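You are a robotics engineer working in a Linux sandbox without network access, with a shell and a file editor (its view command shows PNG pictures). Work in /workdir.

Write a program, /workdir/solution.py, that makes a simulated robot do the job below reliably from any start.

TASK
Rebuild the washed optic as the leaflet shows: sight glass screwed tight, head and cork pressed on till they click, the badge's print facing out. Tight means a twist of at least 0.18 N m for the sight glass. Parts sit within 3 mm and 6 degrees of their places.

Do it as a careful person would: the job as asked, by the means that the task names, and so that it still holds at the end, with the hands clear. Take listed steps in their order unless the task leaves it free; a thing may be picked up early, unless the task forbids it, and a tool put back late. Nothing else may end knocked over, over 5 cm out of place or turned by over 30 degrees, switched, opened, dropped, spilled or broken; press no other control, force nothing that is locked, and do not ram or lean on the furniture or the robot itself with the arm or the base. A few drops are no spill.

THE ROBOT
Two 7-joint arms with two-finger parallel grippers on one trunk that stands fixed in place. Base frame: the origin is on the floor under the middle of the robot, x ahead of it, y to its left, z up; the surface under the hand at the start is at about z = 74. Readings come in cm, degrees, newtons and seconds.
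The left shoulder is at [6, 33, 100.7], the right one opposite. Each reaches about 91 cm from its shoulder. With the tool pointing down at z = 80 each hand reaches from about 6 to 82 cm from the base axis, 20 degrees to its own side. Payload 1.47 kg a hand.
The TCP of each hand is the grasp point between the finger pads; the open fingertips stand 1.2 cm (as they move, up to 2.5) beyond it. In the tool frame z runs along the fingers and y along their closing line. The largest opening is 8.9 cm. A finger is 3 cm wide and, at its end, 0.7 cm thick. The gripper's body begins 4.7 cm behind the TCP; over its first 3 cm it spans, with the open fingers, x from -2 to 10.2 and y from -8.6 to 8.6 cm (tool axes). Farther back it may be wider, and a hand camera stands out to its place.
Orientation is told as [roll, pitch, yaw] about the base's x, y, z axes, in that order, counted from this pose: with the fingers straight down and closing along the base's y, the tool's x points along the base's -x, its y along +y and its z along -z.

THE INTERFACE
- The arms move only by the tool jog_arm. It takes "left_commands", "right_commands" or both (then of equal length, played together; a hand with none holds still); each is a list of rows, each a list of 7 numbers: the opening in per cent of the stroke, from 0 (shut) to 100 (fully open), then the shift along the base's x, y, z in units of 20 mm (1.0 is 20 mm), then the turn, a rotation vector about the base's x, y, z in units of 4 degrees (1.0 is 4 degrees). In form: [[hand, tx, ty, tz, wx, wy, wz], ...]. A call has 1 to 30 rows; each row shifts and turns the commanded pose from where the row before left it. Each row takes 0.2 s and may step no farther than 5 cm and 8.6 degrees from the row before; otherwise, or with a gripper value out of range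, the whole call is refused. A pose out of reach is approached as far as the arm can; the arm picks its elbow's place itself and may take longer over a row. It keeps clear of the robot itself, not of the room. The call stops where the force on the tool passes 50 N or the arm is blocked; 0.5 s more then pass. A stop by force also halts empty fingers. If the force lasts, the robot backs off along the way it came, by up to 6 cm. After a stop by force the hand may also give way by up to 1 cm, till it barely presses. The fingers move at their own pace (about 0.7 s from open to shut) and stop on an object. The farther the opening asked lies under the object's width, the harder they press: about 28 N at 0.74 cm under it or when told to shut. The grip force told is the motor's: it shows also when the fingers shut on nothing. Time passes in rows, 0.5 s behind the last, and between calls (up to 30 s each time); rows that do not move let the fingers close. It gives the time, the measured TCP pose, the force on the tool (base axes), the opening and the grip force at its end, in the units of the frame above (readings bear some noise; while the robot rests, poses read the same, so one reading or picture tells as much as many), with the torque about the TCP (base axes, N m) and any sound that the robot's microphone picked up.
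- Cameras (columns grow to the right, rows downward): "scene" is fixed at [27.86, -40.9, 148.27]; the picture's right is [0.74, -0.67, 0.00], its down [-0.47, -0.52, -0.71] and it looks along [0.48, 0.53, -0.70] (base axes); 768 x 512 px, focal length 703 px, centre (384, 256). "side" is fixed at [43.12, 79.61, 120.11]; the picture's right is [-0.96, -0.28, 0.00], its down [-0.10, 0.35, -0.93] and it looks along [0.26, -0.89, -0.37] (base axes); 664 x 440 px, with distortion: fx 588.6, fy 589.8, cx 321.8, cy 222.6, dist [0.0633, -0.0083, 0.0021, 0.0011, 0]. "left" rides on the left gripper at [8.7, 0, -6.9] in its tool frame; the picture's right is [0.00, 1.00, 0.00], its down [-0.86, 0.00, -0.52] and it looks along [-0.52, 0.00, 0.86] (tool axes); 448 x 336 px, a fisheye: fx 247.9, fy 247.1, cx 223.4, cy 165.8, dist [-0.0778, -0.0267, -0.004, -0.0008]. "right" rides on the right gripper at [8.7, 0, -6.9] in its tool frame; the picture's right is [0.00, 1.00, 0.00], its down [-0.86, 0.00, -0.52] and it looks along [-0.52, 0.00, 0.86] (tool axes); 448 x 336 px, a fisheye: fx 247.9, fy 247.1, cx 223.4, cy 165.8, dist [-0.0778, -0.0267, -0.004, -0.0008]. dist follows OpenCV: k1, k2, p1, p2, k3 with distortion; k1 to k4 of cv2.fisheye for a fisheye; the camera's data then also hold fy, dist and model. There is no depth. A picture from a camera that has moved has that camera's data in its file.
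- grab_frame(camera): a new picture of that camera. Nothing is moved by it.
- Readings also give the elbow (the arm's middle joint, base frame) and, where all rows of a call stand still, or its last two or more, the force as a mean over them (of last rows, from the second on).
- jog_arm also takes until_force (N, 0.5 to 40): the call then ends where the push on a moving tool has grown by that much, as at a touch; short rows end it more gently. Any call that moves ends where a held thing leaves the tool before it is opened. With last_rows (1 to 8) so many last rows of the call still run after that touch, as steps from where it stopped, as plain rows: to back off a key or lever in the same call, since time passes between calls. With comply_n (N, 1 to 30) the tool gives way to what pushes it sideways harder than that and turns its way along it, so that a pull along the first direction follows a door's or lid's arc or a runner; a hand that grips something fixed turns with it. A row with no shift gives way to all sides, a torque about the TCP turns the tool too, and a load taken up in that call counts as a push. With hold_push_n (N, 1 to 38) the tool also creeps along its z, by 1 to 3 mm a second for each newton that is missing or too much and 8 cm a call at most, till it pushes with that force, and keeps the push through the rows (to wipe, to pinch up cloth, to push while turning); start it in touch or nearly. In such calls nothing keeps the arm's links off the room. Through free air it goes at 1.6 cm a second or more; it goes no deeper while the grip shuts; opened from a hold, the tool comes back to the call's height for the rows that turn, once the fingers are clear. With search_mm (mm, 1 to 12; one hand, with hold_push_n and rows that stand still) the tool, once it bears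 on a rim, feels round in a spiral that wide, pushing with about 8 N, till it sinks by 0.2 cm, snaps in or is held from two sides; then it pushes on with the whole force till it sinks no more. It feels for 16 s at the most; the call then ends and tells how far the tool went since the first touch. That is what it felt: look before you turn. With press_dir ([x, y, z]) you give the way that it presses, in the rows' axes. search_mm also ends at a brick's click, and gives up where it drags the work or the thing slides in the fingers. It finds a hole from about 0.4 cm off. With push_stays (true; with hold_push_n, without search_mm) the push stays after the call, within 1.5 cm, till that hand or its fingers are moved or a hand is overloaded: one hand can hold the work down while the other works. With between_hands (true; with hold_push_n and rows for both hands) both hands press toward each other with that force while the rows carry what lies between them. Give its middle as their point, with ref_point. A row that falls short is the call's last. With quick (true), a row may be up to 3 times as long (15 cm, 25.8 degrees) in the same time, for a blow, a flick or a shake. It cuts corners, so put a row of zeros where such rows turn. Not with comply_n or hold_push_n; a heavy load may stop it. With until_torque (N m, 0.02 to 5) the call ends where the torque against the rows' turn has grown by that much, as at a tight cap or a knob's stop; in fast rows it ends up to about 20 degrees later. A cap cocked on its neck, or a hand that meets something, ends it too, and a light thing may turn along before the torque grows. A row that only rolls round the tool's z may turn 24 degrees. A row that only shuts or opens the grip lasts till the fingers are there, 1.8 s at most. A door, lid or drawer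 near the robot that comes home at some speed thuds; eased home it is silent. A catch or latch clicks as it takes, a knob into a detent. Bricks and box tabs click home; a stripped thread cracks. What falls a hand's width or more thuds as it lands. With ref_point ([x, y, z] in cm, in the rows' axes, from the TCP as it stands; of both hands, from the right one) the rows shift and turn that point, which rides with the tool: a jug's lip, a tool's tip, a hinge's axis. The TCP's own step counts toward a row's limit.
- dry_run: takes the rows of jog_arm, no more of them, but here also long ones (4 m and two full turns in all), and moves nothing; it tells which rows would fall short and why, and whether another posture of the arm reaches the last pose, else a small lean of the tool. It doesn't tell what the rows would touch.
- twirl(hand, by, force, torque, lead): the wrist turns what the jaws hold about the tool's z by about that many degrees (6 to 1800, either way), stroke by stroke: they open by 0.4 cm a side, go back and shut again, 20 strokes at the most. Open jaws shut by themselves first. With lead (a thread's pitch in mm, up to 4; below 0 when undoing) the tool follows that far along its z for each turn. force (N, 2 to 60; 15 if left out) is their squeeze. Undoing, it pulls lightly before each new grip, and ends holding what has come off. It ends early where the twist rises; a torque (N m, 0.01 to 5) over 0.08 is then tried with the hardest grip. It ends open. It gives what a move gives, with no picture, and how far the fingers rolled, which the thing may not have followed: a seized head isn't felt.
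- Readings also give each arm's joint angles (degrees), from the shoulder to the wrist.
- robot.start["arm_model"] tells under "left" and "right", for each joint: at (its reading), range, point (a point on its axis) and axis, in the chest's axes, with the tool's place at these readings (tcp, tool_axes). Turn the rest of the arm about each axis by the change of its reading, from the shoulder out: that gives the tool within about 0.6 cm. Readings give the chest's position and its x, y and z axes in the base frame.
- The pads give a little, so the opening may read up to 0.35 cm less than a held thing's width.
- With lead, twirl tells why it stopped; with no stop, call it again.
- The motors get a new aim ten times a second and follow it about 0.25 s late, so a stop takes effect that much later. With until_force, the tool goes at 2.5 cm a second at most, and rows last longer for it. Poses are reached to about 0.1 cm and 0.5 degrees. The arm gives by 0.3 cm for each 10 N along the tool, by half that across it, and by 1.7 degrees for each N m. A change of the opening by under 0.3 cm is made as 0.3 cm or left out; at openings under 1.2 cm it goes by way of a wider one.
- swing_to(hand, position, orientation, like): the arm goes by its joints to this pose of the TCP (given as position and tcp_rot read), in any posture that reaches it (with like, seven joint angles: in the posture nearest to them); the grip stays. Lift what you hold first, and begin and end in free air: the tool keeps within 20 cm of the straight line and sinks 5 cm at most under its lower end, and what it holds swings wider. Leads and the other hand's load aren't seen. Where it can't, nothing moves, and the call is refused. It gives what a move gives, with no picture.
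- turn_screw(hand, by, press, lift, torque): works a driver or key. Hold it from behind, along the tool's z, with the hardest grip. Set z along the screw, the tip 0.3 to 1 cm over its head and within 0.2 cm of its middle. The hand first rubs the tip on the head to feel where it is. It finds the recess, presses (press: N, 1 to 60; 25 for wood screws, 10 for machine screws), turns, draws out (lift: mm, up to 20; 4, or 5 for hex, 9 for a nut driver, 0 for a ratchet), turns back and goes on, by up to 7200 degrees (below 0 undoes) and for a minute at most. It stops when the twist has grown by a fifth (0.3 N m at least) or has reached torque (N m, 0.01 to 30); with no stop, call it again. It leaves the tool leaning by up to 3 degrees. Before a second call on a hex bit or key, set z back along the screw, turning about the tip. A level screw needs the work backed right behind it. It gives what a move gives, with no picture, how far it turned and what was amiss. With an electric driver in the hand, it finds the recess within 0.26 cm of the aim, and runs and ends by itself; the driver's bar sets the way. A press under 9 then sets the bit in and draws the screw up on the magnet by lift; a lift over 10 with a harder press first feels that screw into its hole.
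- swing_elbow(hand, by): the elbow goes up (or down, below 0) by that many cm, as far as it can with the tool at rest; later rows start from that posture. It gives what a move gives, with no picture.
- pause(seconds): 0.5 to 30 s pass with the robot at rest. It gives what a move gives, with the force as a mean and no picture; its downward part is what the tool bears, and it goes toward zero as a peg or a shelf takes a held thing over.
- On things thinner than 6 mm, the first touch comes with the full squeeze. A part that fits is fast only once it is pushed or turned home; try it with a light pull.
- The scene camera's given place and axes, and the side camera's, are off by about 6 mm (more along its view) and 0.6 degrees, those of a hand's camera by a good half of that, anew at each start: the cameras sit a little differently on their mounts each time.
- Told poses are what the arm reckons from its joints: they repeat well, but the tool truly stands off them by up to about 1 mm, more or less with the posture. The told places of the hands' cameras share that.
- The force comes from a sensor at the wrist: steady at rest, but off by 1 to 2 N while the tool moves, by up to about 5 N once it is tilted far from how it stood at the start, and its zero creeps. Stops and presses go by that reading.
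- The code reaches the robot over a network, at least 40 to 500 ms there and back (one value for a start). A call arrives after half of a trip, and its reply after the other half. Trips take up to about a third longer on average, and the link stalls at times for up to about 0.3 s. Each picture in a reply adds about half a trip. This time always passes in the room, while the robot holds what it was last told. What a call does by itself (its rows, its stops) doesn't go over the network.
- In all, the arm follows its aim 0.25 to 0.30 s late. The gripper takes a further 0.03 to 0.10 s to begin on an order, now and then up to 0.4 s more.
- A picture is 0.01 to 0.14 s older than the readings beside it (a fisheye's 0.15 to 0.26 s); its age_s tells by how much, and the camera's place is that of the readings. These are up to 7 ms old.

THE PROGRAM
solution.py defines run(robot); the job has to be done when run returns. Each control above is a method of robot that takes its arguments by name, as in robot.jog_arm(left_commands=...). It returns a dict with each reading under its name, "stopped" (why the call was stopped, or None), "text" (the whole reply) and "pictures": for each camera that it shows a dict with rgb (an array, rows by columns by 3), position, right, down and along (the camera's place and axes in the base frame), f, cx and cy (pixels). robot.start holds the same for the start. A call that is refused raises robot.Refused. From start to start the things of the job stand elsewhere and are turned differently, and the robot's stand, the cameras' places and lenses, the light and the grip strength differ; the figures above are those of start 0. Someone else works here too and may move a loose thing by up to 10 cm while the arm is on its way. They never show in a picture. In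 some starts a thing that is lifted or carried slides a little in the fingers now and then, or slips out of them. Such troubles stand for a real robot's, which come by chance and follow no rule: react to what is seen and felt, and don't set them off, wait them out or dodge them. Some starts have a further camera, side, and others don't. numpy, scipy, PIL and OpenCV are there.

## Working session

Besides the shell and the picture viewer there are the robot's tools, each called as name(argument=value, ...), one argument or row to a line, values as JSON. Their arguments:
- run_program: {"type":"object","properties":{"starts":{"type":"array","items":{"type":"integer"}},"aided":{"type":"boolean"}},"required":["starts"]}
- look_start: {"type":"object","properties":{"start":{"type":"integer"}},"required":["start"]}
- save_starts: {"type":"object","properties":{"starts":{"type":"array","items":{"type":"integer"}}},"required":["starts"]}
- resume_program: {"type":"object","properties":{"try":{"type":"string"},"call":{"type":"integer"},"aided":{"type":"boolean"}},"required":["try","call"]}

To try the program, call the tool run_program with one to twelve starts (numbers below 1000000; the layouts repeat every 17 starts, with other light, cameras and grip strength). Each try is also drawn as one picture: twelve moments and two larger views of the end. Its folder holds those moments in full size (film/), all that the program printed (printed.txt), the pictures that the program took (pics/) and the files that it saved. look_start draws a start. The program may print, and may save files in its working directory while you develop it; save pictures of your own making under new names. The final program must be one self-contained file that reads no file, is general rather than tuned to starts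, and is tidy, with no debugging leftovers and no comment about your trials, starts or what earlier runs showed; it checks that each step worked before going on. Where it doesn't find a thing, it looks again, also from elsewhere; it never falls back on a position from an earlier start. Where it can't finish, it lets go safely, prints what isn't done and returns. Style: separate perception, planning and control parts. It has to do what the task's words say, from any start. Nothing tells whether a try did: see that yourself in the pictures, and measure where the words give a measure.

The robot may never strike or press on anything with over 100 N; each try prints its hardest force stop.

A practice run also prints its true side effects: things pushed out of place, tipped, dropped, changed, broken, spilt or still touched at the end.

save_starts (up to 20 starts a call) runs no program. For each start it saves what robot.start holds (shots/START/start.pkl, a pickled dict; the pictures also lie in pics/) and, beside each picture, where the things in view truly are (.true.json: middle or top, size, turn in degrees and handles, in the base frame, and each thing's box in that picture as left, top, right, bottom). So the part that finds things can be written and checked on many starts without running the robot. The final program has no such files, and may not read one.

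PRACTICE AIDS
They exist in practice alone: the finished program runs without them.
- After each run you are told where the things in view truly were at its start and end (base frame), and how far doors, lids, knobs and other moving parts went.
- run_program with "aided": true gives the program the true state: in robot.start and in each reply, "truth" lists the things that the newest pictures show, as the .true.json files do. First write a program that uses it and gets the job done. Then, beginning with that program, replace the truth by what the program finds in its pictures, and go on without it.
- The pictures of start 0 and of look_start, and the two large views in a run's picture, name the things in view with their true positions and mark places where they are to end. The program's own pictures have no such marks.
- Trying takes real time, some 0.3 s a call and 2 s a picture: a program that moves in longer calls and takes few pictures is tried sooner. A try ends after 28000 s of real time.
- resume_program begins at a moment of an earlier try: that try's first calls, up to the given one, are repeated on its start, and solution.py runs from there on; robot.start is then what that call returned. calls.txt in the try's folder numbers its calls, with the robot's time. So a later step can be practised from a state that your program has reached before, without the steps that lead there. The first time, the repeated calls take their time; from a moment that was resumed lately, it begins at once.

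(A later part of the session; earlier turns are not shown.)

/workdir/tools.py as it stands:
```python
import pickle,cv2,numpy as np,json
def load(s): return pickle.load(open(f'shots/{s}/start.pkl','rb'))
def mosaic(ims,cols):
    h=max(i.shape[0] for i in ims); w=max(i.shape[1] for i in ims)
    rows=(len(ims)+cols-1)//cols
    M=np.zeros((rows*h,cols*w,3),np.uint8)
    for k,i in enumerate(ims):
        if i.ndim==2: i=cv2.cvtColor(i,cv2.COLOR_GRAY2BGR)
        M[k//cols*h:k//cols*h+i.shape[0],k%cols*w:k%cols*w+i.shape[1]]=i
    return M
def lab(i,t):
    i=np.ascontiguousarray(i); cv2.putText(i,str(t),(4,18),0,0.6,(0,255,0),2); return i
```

View /workdir/v/a.png

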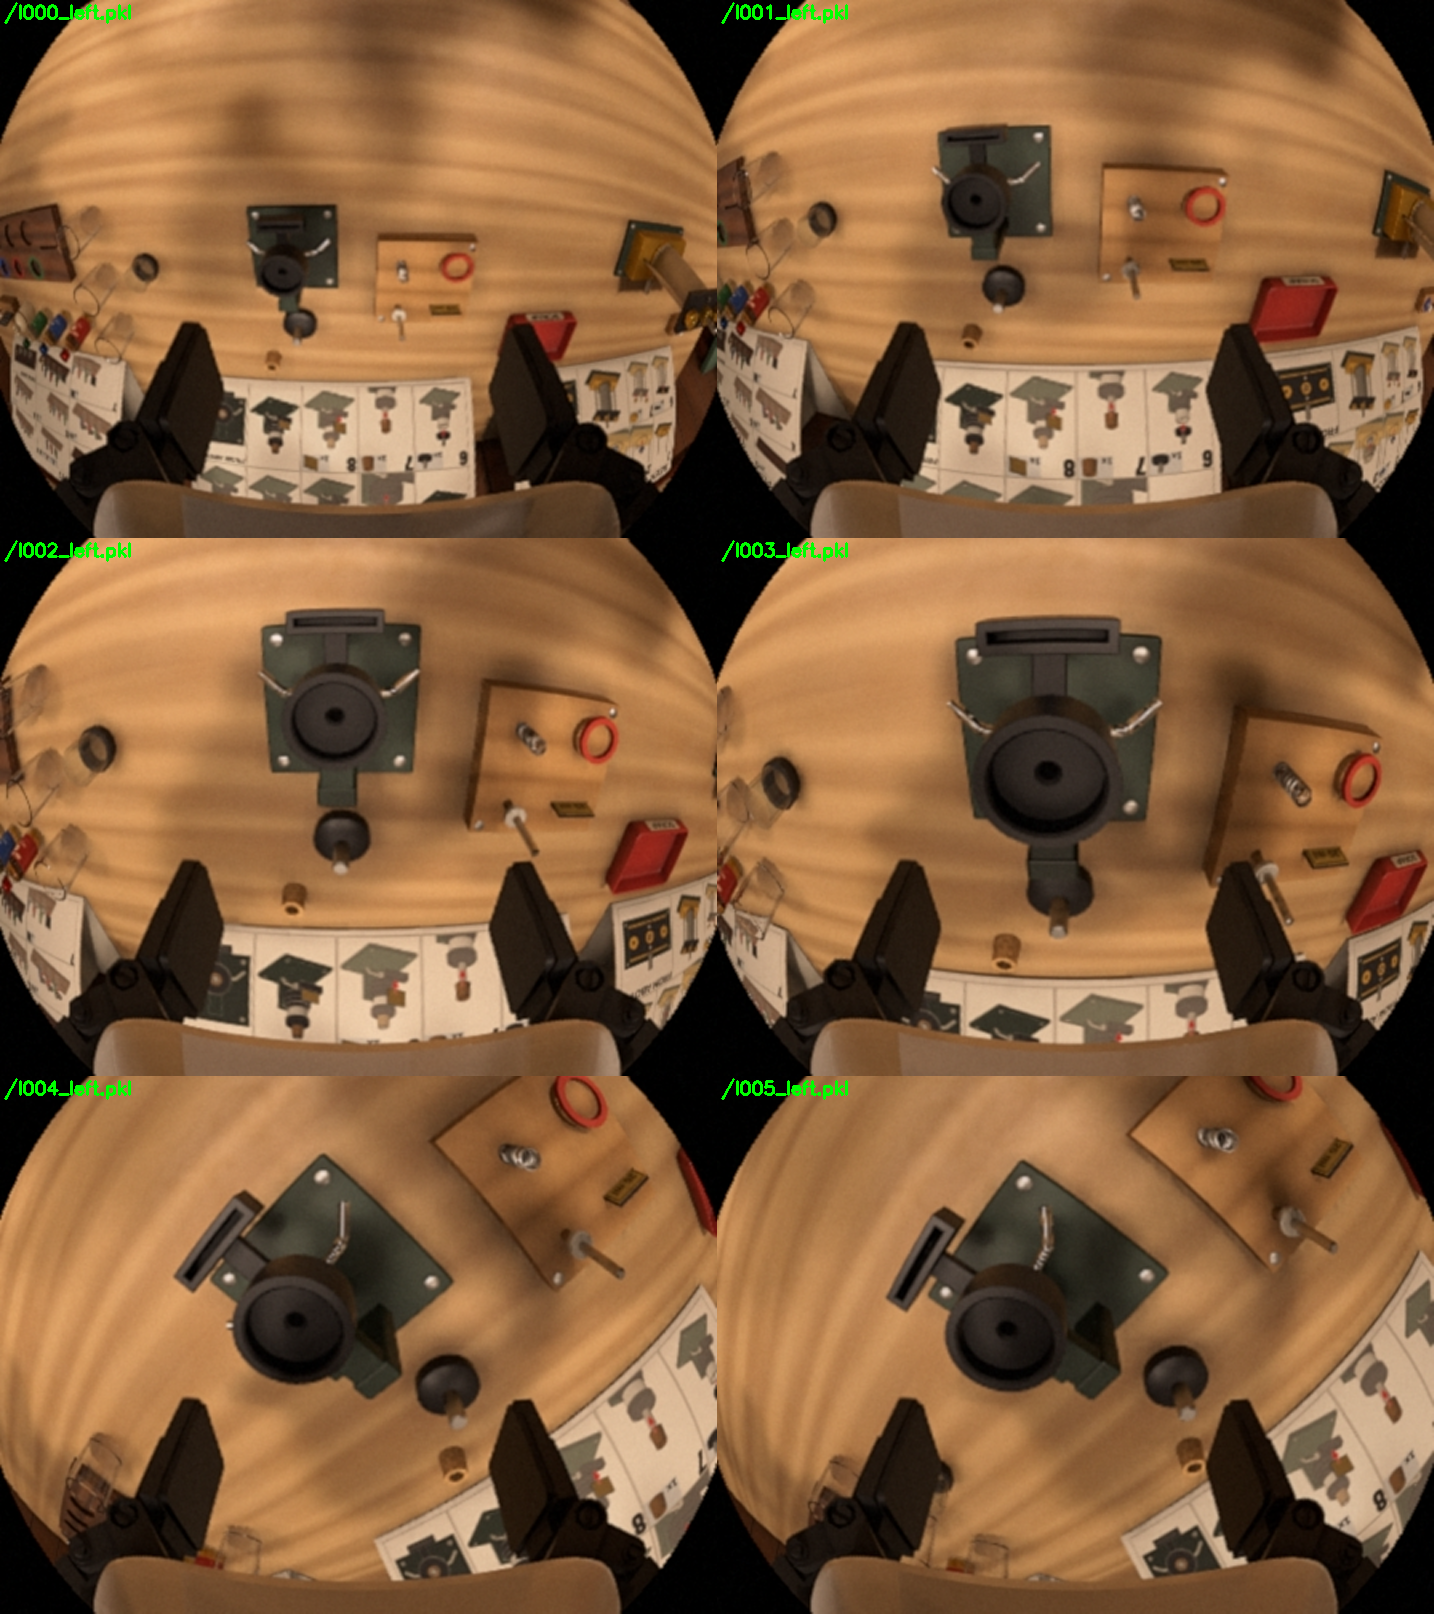

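View /workdir/v/b.png

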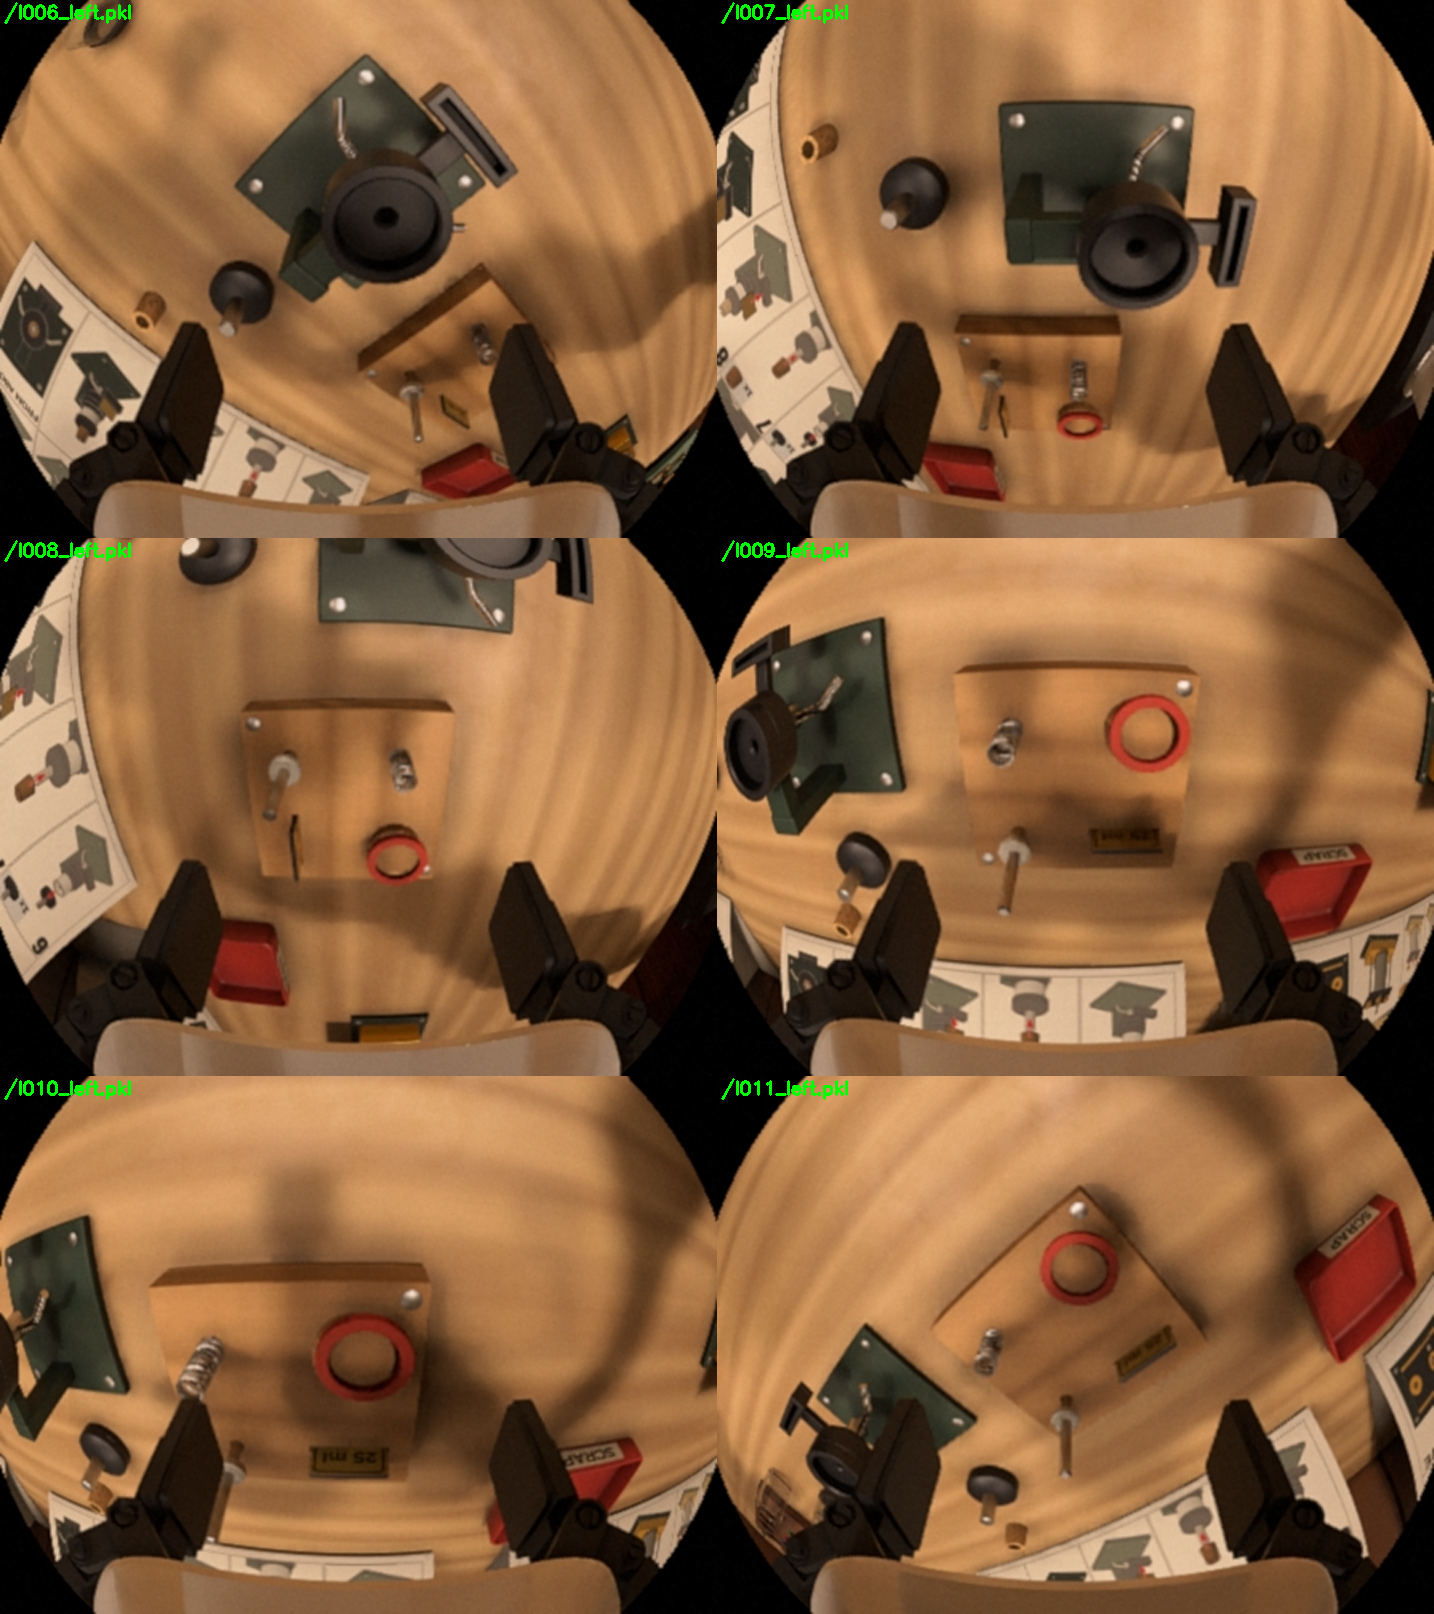

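```bash
cd /workdir; python -c "
from tools import *
import glob
fs=sorted(glob.glob('runs/002_start0/l0*.pkl'))
P=[pickle.load(open(f,'rb'))['pic']['rgb'][:,:,::-1] for f in fs]
def z(i,x0,y0,x1,y1,k=5,g=0.6):
    im=cv2.resize(P[i][y0:y1,x0:x1],None,fx=k,fy=k,interpolation=cv2.INTER_CUBIC)
    return (255*(im/255.)**g).astype(np.uint8)
cv2.imwrite('v/a.png',mosaic([z(3,130,40,290,260),z(7,160,40,350,210,4),z(10,80,130,290,310,3.5),z(7,130,180,280,300)],2))
"
```

```text
(no output)
```

View /workdir/v/a.png

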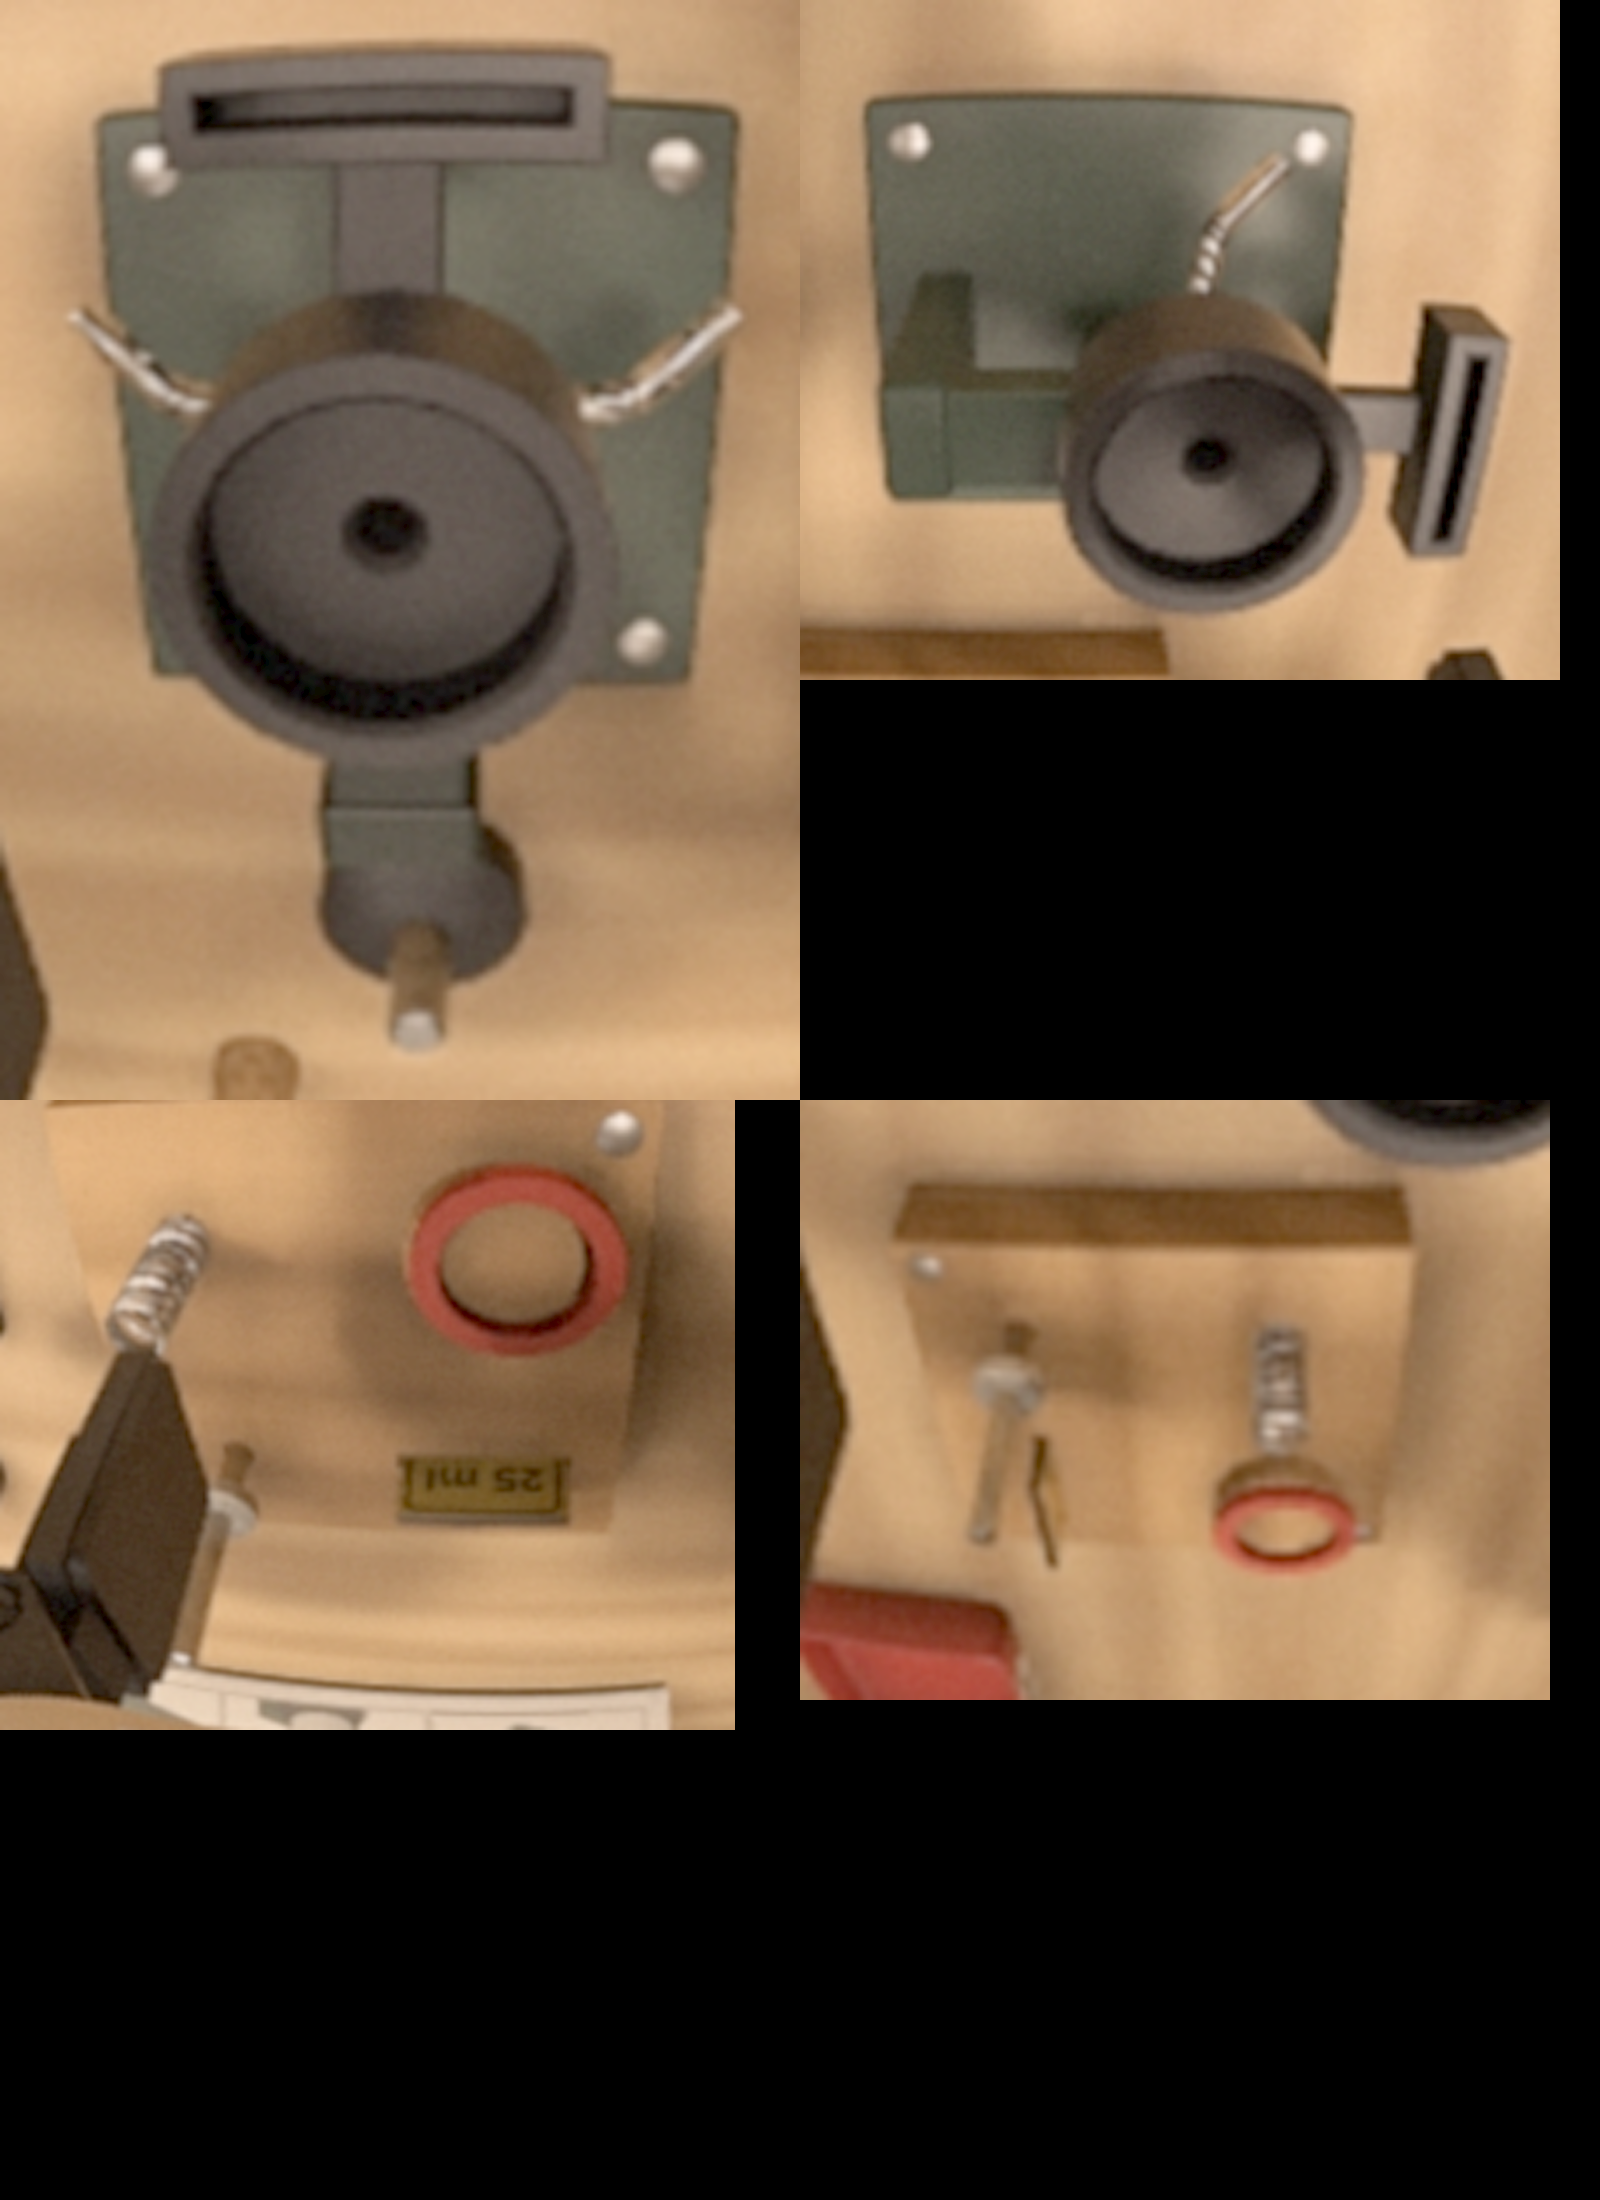

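View /workdir/v/c.png

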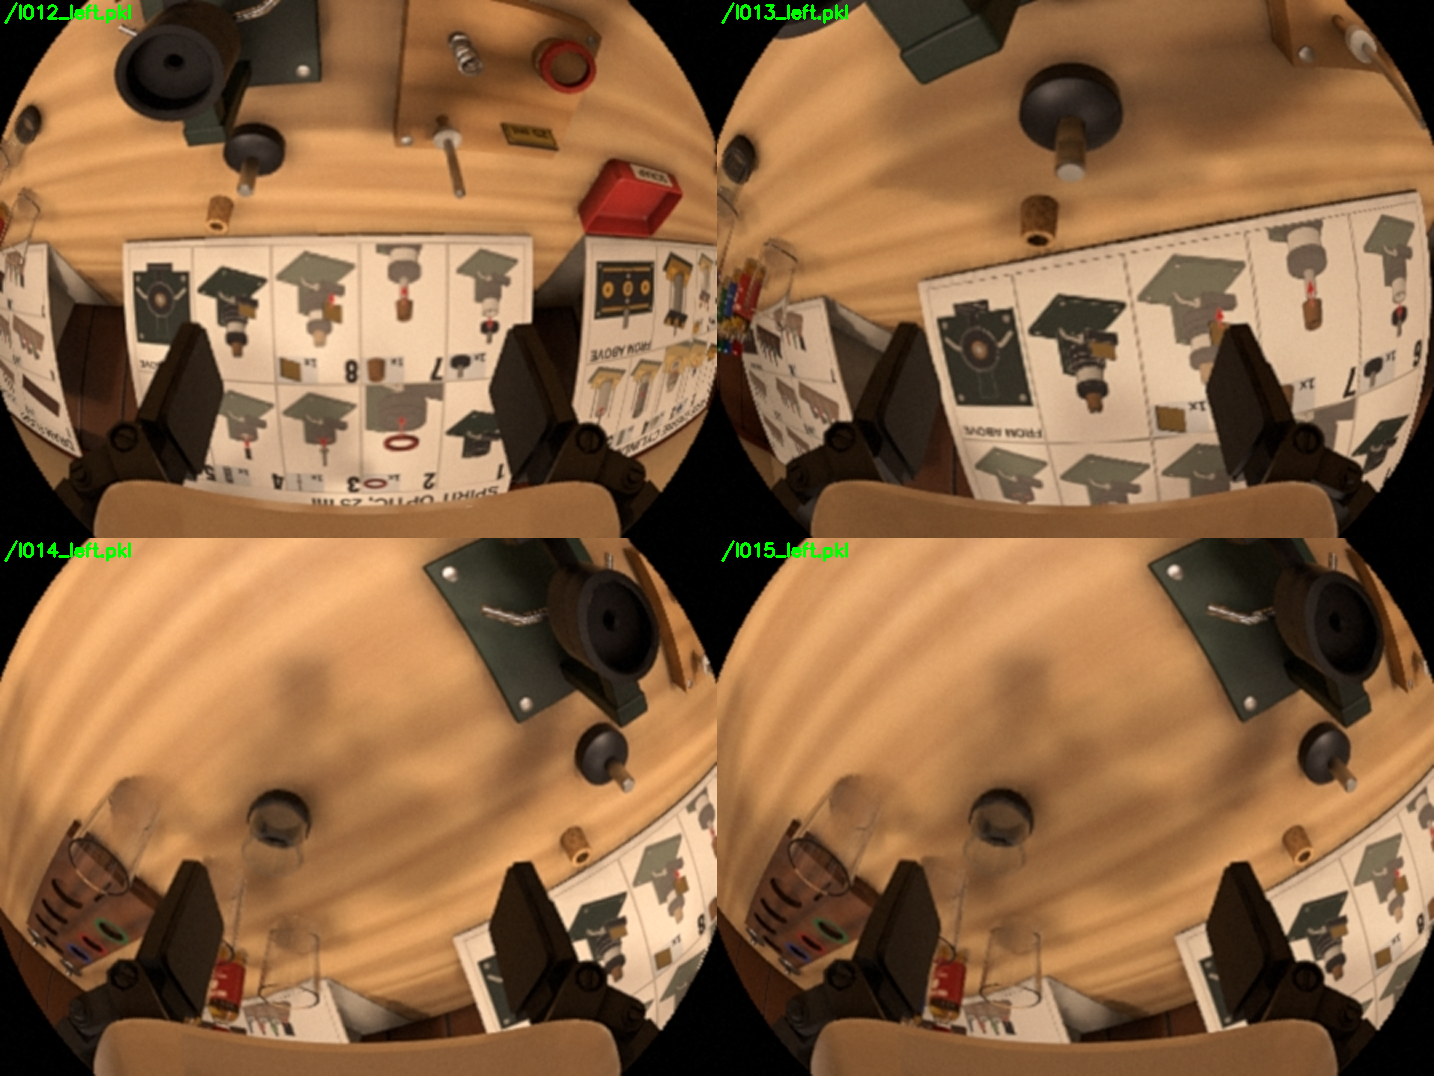

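View /workdir/runs/002_start0/film.png

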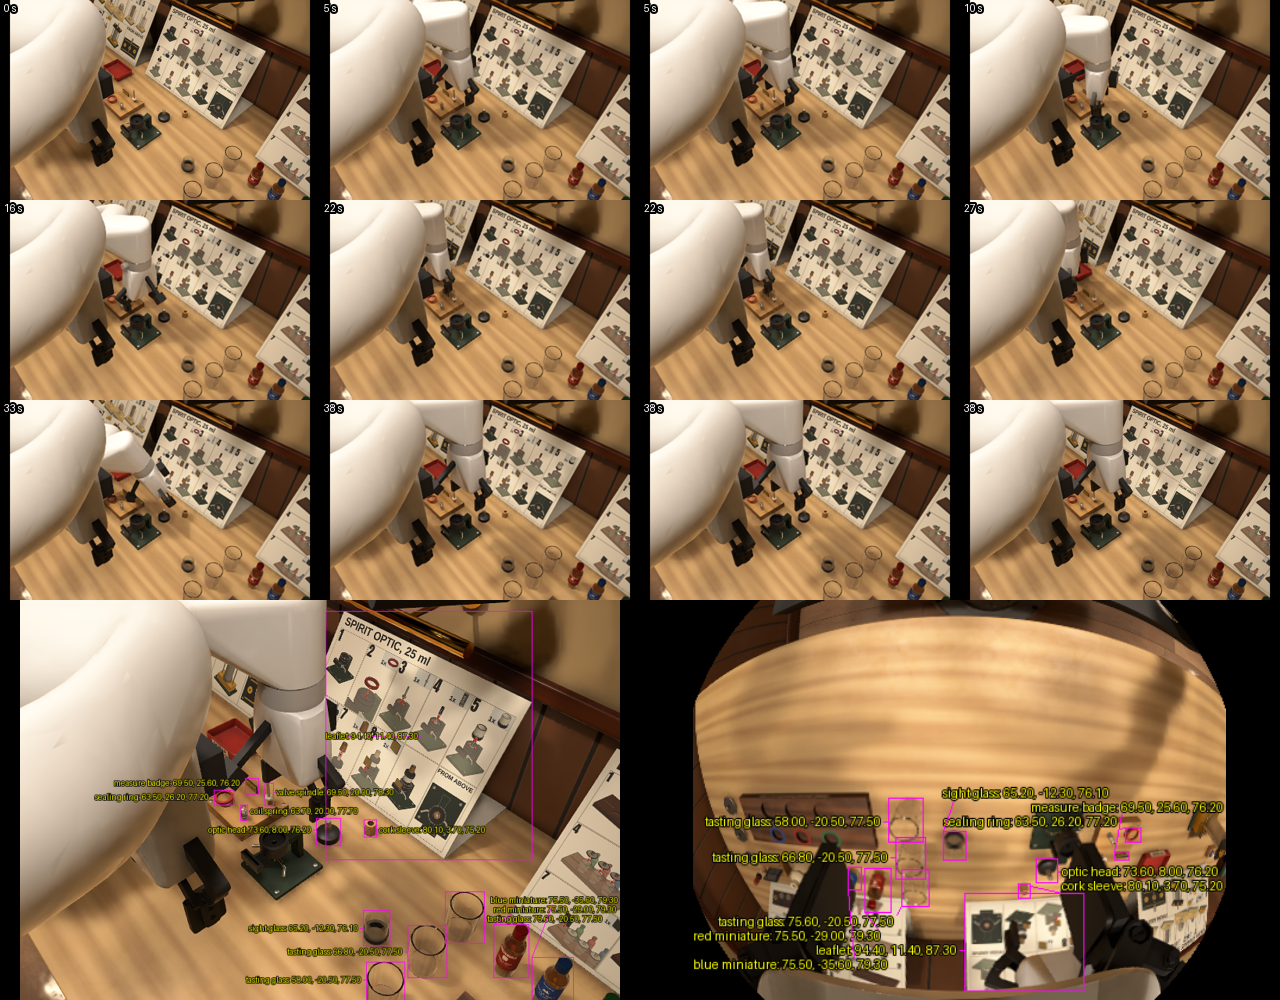

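```bash
cd /workdir; cat >> tools.py <<'E'
import glob
from scipy.spatial.transform import Rotation as Rot
R0=np.diag([-1.,1,-1])
def rpy(r): return Rot.from_euler('xyz',r,degrees=True).as_matrix()@R0
def recs(pat): return [pickle.load(open(f,'rb')) for f in sorted(glob.glob(pat))]
def camR(p): return np.array([p['right'],p['down'],p['along']]).T
def proj(p,X,d=np.zeros(6)):
    R=camR(p); c=np.array(p['position'])+R@d[:3]; R=R@Rot.from_rotvec(d[3:6]).as_matrix()
    q=(np.asarray(X,float)-c)@R
    if p.get('model')=='fisheye':
        r=np.hypot(q[...,0],q[...,1])+1e-12; th=np.arctan2(r,q[...,2]);k=p['dist'];t2=th*th
        td=th*(1+t2*(k[0]+t2*(k[1]+t2*(k[2]+t2*k[3]))))
        return np.stack([p['cx']+p['f']*td*q[...,0]/r,p['cy']+p['fy']*td*q[...,1]/r],-1)
    x=q[...,0]/q[...,2];y=q[...,1]/q[...,2]
    if 'dist' in p and p['dist'] is not None and len(p['dist'])==5:
        k1,k2,p1,p2,k3=p['dist'];r2=x*x+y*y;s=1+r2*(k1+r2*(k2+r2*k3))
        x,y=x*s+2*p1*x*y+p2*(r2+2*x*x),y*s+p1*(r2+2*y*y)+2*p2*x*y
    return np.stack([p['cx']+p['f']*x,p['cy']+p.get('fy',p['f'])*y],-1)
def ortho(p,o,ex,ey,nx,ny,res,d=np.zeros(6)):
    u,v=np.meshgrid(np.arange(nx)*res,np.arange(ny)*res)
    X=np.array(o)+u[...,None]*np.array(ex)+v[...,None]*np.array(ey)
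    m=proj(p,X,d).astype(np.float32)
    return cv2.remap(np.ascontiguousarray(p['rgb'][:,:,::-1]),m[...,0],m[...,1],cv2.INTER_CUBIC)
def gam(im,g=0.6): return (255*(im/255.)**g).astype(np.uint8)
E
python -c "
from tools import *
np.set_printoptions(precision=3,suppress=True,linewidth=150)
for r in recs('runs/002_start0/l0*.pkl'):
    p=r['pic'];print(r['R'].T@(p['position']-r['p']),Rot.from_matrix(r['R'].T@camR(p)).as_euler('xyz',degrees=True),p['age_s'],r['j'])
for s in range(17):
  d=load(s)
  for h in ['left','right']:
    p=d['pictures'][h];R=rpy(d[h+'_tcp_rot']);print(s,h,R.T@(p['position']-d[h+'_position']),Rot.from_matrix(R.T@camR(p)).as_euler('xyz',degrees=True))
"
python -c "
from tools import *
rs=recs('runs/002_start0/l0*.pkl')
ims=[lab(ortho(rs[i]['pic'],[56,0,74.6],[0,1,0],[1,0,0],400,400,0.05),i) for i in [0,1,2,3,4,6,7,8,9]]
cv2.imwrite('v/a.png',mosaic(ims,3))
"
```

```text
[ 8.632  0.107 -6.865] [-31.252  -0.026  90.089] 0.201 [116.8, -18.9, -83.1, 101.4, -18.9, 81.6, -142.8]
[ 8.544  0.15  -6.82 ] [-31.259   0.013  89.951] 0.176 [148.9, -35.3, -111.4, 86.1, -32.9, 81.2, -141.0]
[ 8.594  0.147 -6.865] [-31.194  -0.026  90.055] 0.2 [165.0, -47.7, -121.1, 77.0, -40.8, 77.1, -136.0]
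[ 8.558  0.114 -6.876] [-31.19   -0.031  89.987] 0.198 [164.2, -52.0, -122.3, 81.3, -44.6, 70.9, -133.8]
[ 8.579  0.123 -6.865] [-31.15    0.087  89.935] 0.186 [160.7, -58.5, -110.2, 78.1, -54.4, 79.9, -175.7]
[ 8.535  0.136 -6.915] [-31.118   0.1    90.006] 0.197 [159.5, -87.9, -73.7, 76.7, -91.7, 106.5, -175.6]
[ 8.586  0.162 -6.91 ] [-31.245  -0.054  90.079] 0.199 [159.9, -88.5, -73.0, 76.5, -92.3, 107.0, -78.2]
[ 8.565  0.157 -6.865] [-31.201  -0.06   89.887] 0.184 [160.1, -87.9, -73.3, 76.2, -92.1, 107.0, -34.0]
[ 8.6    0.133 -6.88 ] [-31.202  -0.034  90.005] 0.186 [147.1, -90.2, -71.4, 81.6, -93.1, 108.3, -41.7]
[ 8.58   0.138 -6.88 ] [-31.21    0.008  90.001] 0.198 [142.2, -91.4, -73.5, 84.7, -93.0, 106.2, -133.8]
[ 8.6    0.113 -6.89 ] [-31.198   0.002  90.004] 0.189 [134.3, -95.2, -76.7, 93.2, -94.5, 103.4, -133.5]
[ 8.567  0.122 -6.875] [-31.175   0.05   89.998] 0.178 [138.6, -90.3, -73.4, 88.1, -91.1, 106.5, -175.3]
[ 8.555  0.186 -6.901] [-31.212  -0.002  89.994] 0.201 [137.4, -89.1, -74.7, 109.3, -111.8, 92.0, -116.4]
[ 8.567  0.15  -6.877] [-31.243   0.021  89.974] 0.199 [151.4, -94.8, -79.6, 86.2, -113.3, 76.0, -142.7]
[ 8.587  0.081 -6.939] [-31.2    -0.052  90.042] 0.187 [175.5, -77.2, -90.5, 67.1, -81.2, 89.6, -153.1]
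[ 8.572  0.099 -6.888] [-31.13    0.045  90.094] 0.197 [175.2, -77.4, -90.5, 67.9, -81.5, 88.9, -152.7]
0 left [ 8.55   0.135 -6.9  ] [-31.19    0.035  90.025]
0 right [ 8.7    0.075 -6.82 ] [-31.175   0.061  90.065]
1 left [ 8.568  0.132 -6.895] [-31.193  -0.079  89.942]
1 right [ 8.702  0.068 -6.775] [-31.248  -0.003  90.041]
2 left [ 8.562  0.167 -6.885] [-31.239  -0.049  89.984]
2 right [ 8.71   0.085 -6.78 ] [-31.234  -0.015  90.002]
3 left [ 8.58  0.14 -6.88] [-31.105   0.11   89.953]
3 right [ 8.692  0.075 -6.795] [-31.087   0.056  89.999]
4 left [ 8.548  0.144 -6.884] [-31.093  -0.057  89.948]
4 right [ 8.72   0.075 -6.79 ] [-31.159   0.005  89.982]
5 left [ 8.578  0.12  -6.875] [-31.152   0.029  89.983]
5 right [ 8.7   0.06 -6.77] [-31.198   0.015  89.999]
6 left [ 8.56  0.17 -6.88] [-31.118   0.083  90.007]
6 right [ 8.71   0.085 -6.79 ] [-31.082   0.059  89.946]
7 left [ 8.552  0.13  -6.875] [-31.185   0.099  89.969]
7 right [ 8.698  0.04  -6.785] [-31.157   0.046  89.978]
8 left [ 8.54  0.16 -6.87] [-31.09   -0.001  90.029]
8 right [ 8.708  0.05  -6.795] [-31.088  -0.079  89.979]
9 left [ 8.57   0.125 -6.87 ] [-31.089  -0.082  89.969]
9 right [ 8.71  0.04 -6.78] [-31.172  -0.069  89.975]
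10 left [ 8.578  0.165 -6.925] [-30.985   0.023  90.026]
10 right [ 8.688  0.08  -6.785] [-31.039  -0.011  90.006]
11 left [ 8.58   0.125 -6.87 ] [-31.144  -0.006  90.027]
11 right [ 8.69  0.07 -6.76] [-31.064  -0.058  90.001]
12 left [ 8.56  0.15 -6.89] [-31.131  -0.017  89.983]
12 right [ 8.75   0.044 -6.76 ] [-31.172  -0.023  89.951]
13 left [ 8.59  0.16 -6.88] [-31.177   0.08   90.014]
13 right [ 8.68   0.076 -6.78 ] [-31.147   0.089  90.023]
14 left [ 8.568  0.14  -6.865] [-31.11   -0.058  90.001]
14 right [ 8.72   0.075 -6.78 ] [-31.146  -0.046  90.014]
15 left [ 8.562  0.15  -6.875] [-31.19   -0.158  90.075]
15 right [ 8.682  0.078 -6.785] [-31.285  -0.089  90.019]
16 left [ 8.577  0.16  -6.905] [-31.206  -0.052  90.057]
16 right [ 8.728  0.013 -6.765] [-31.26    0.009  90.011]
```

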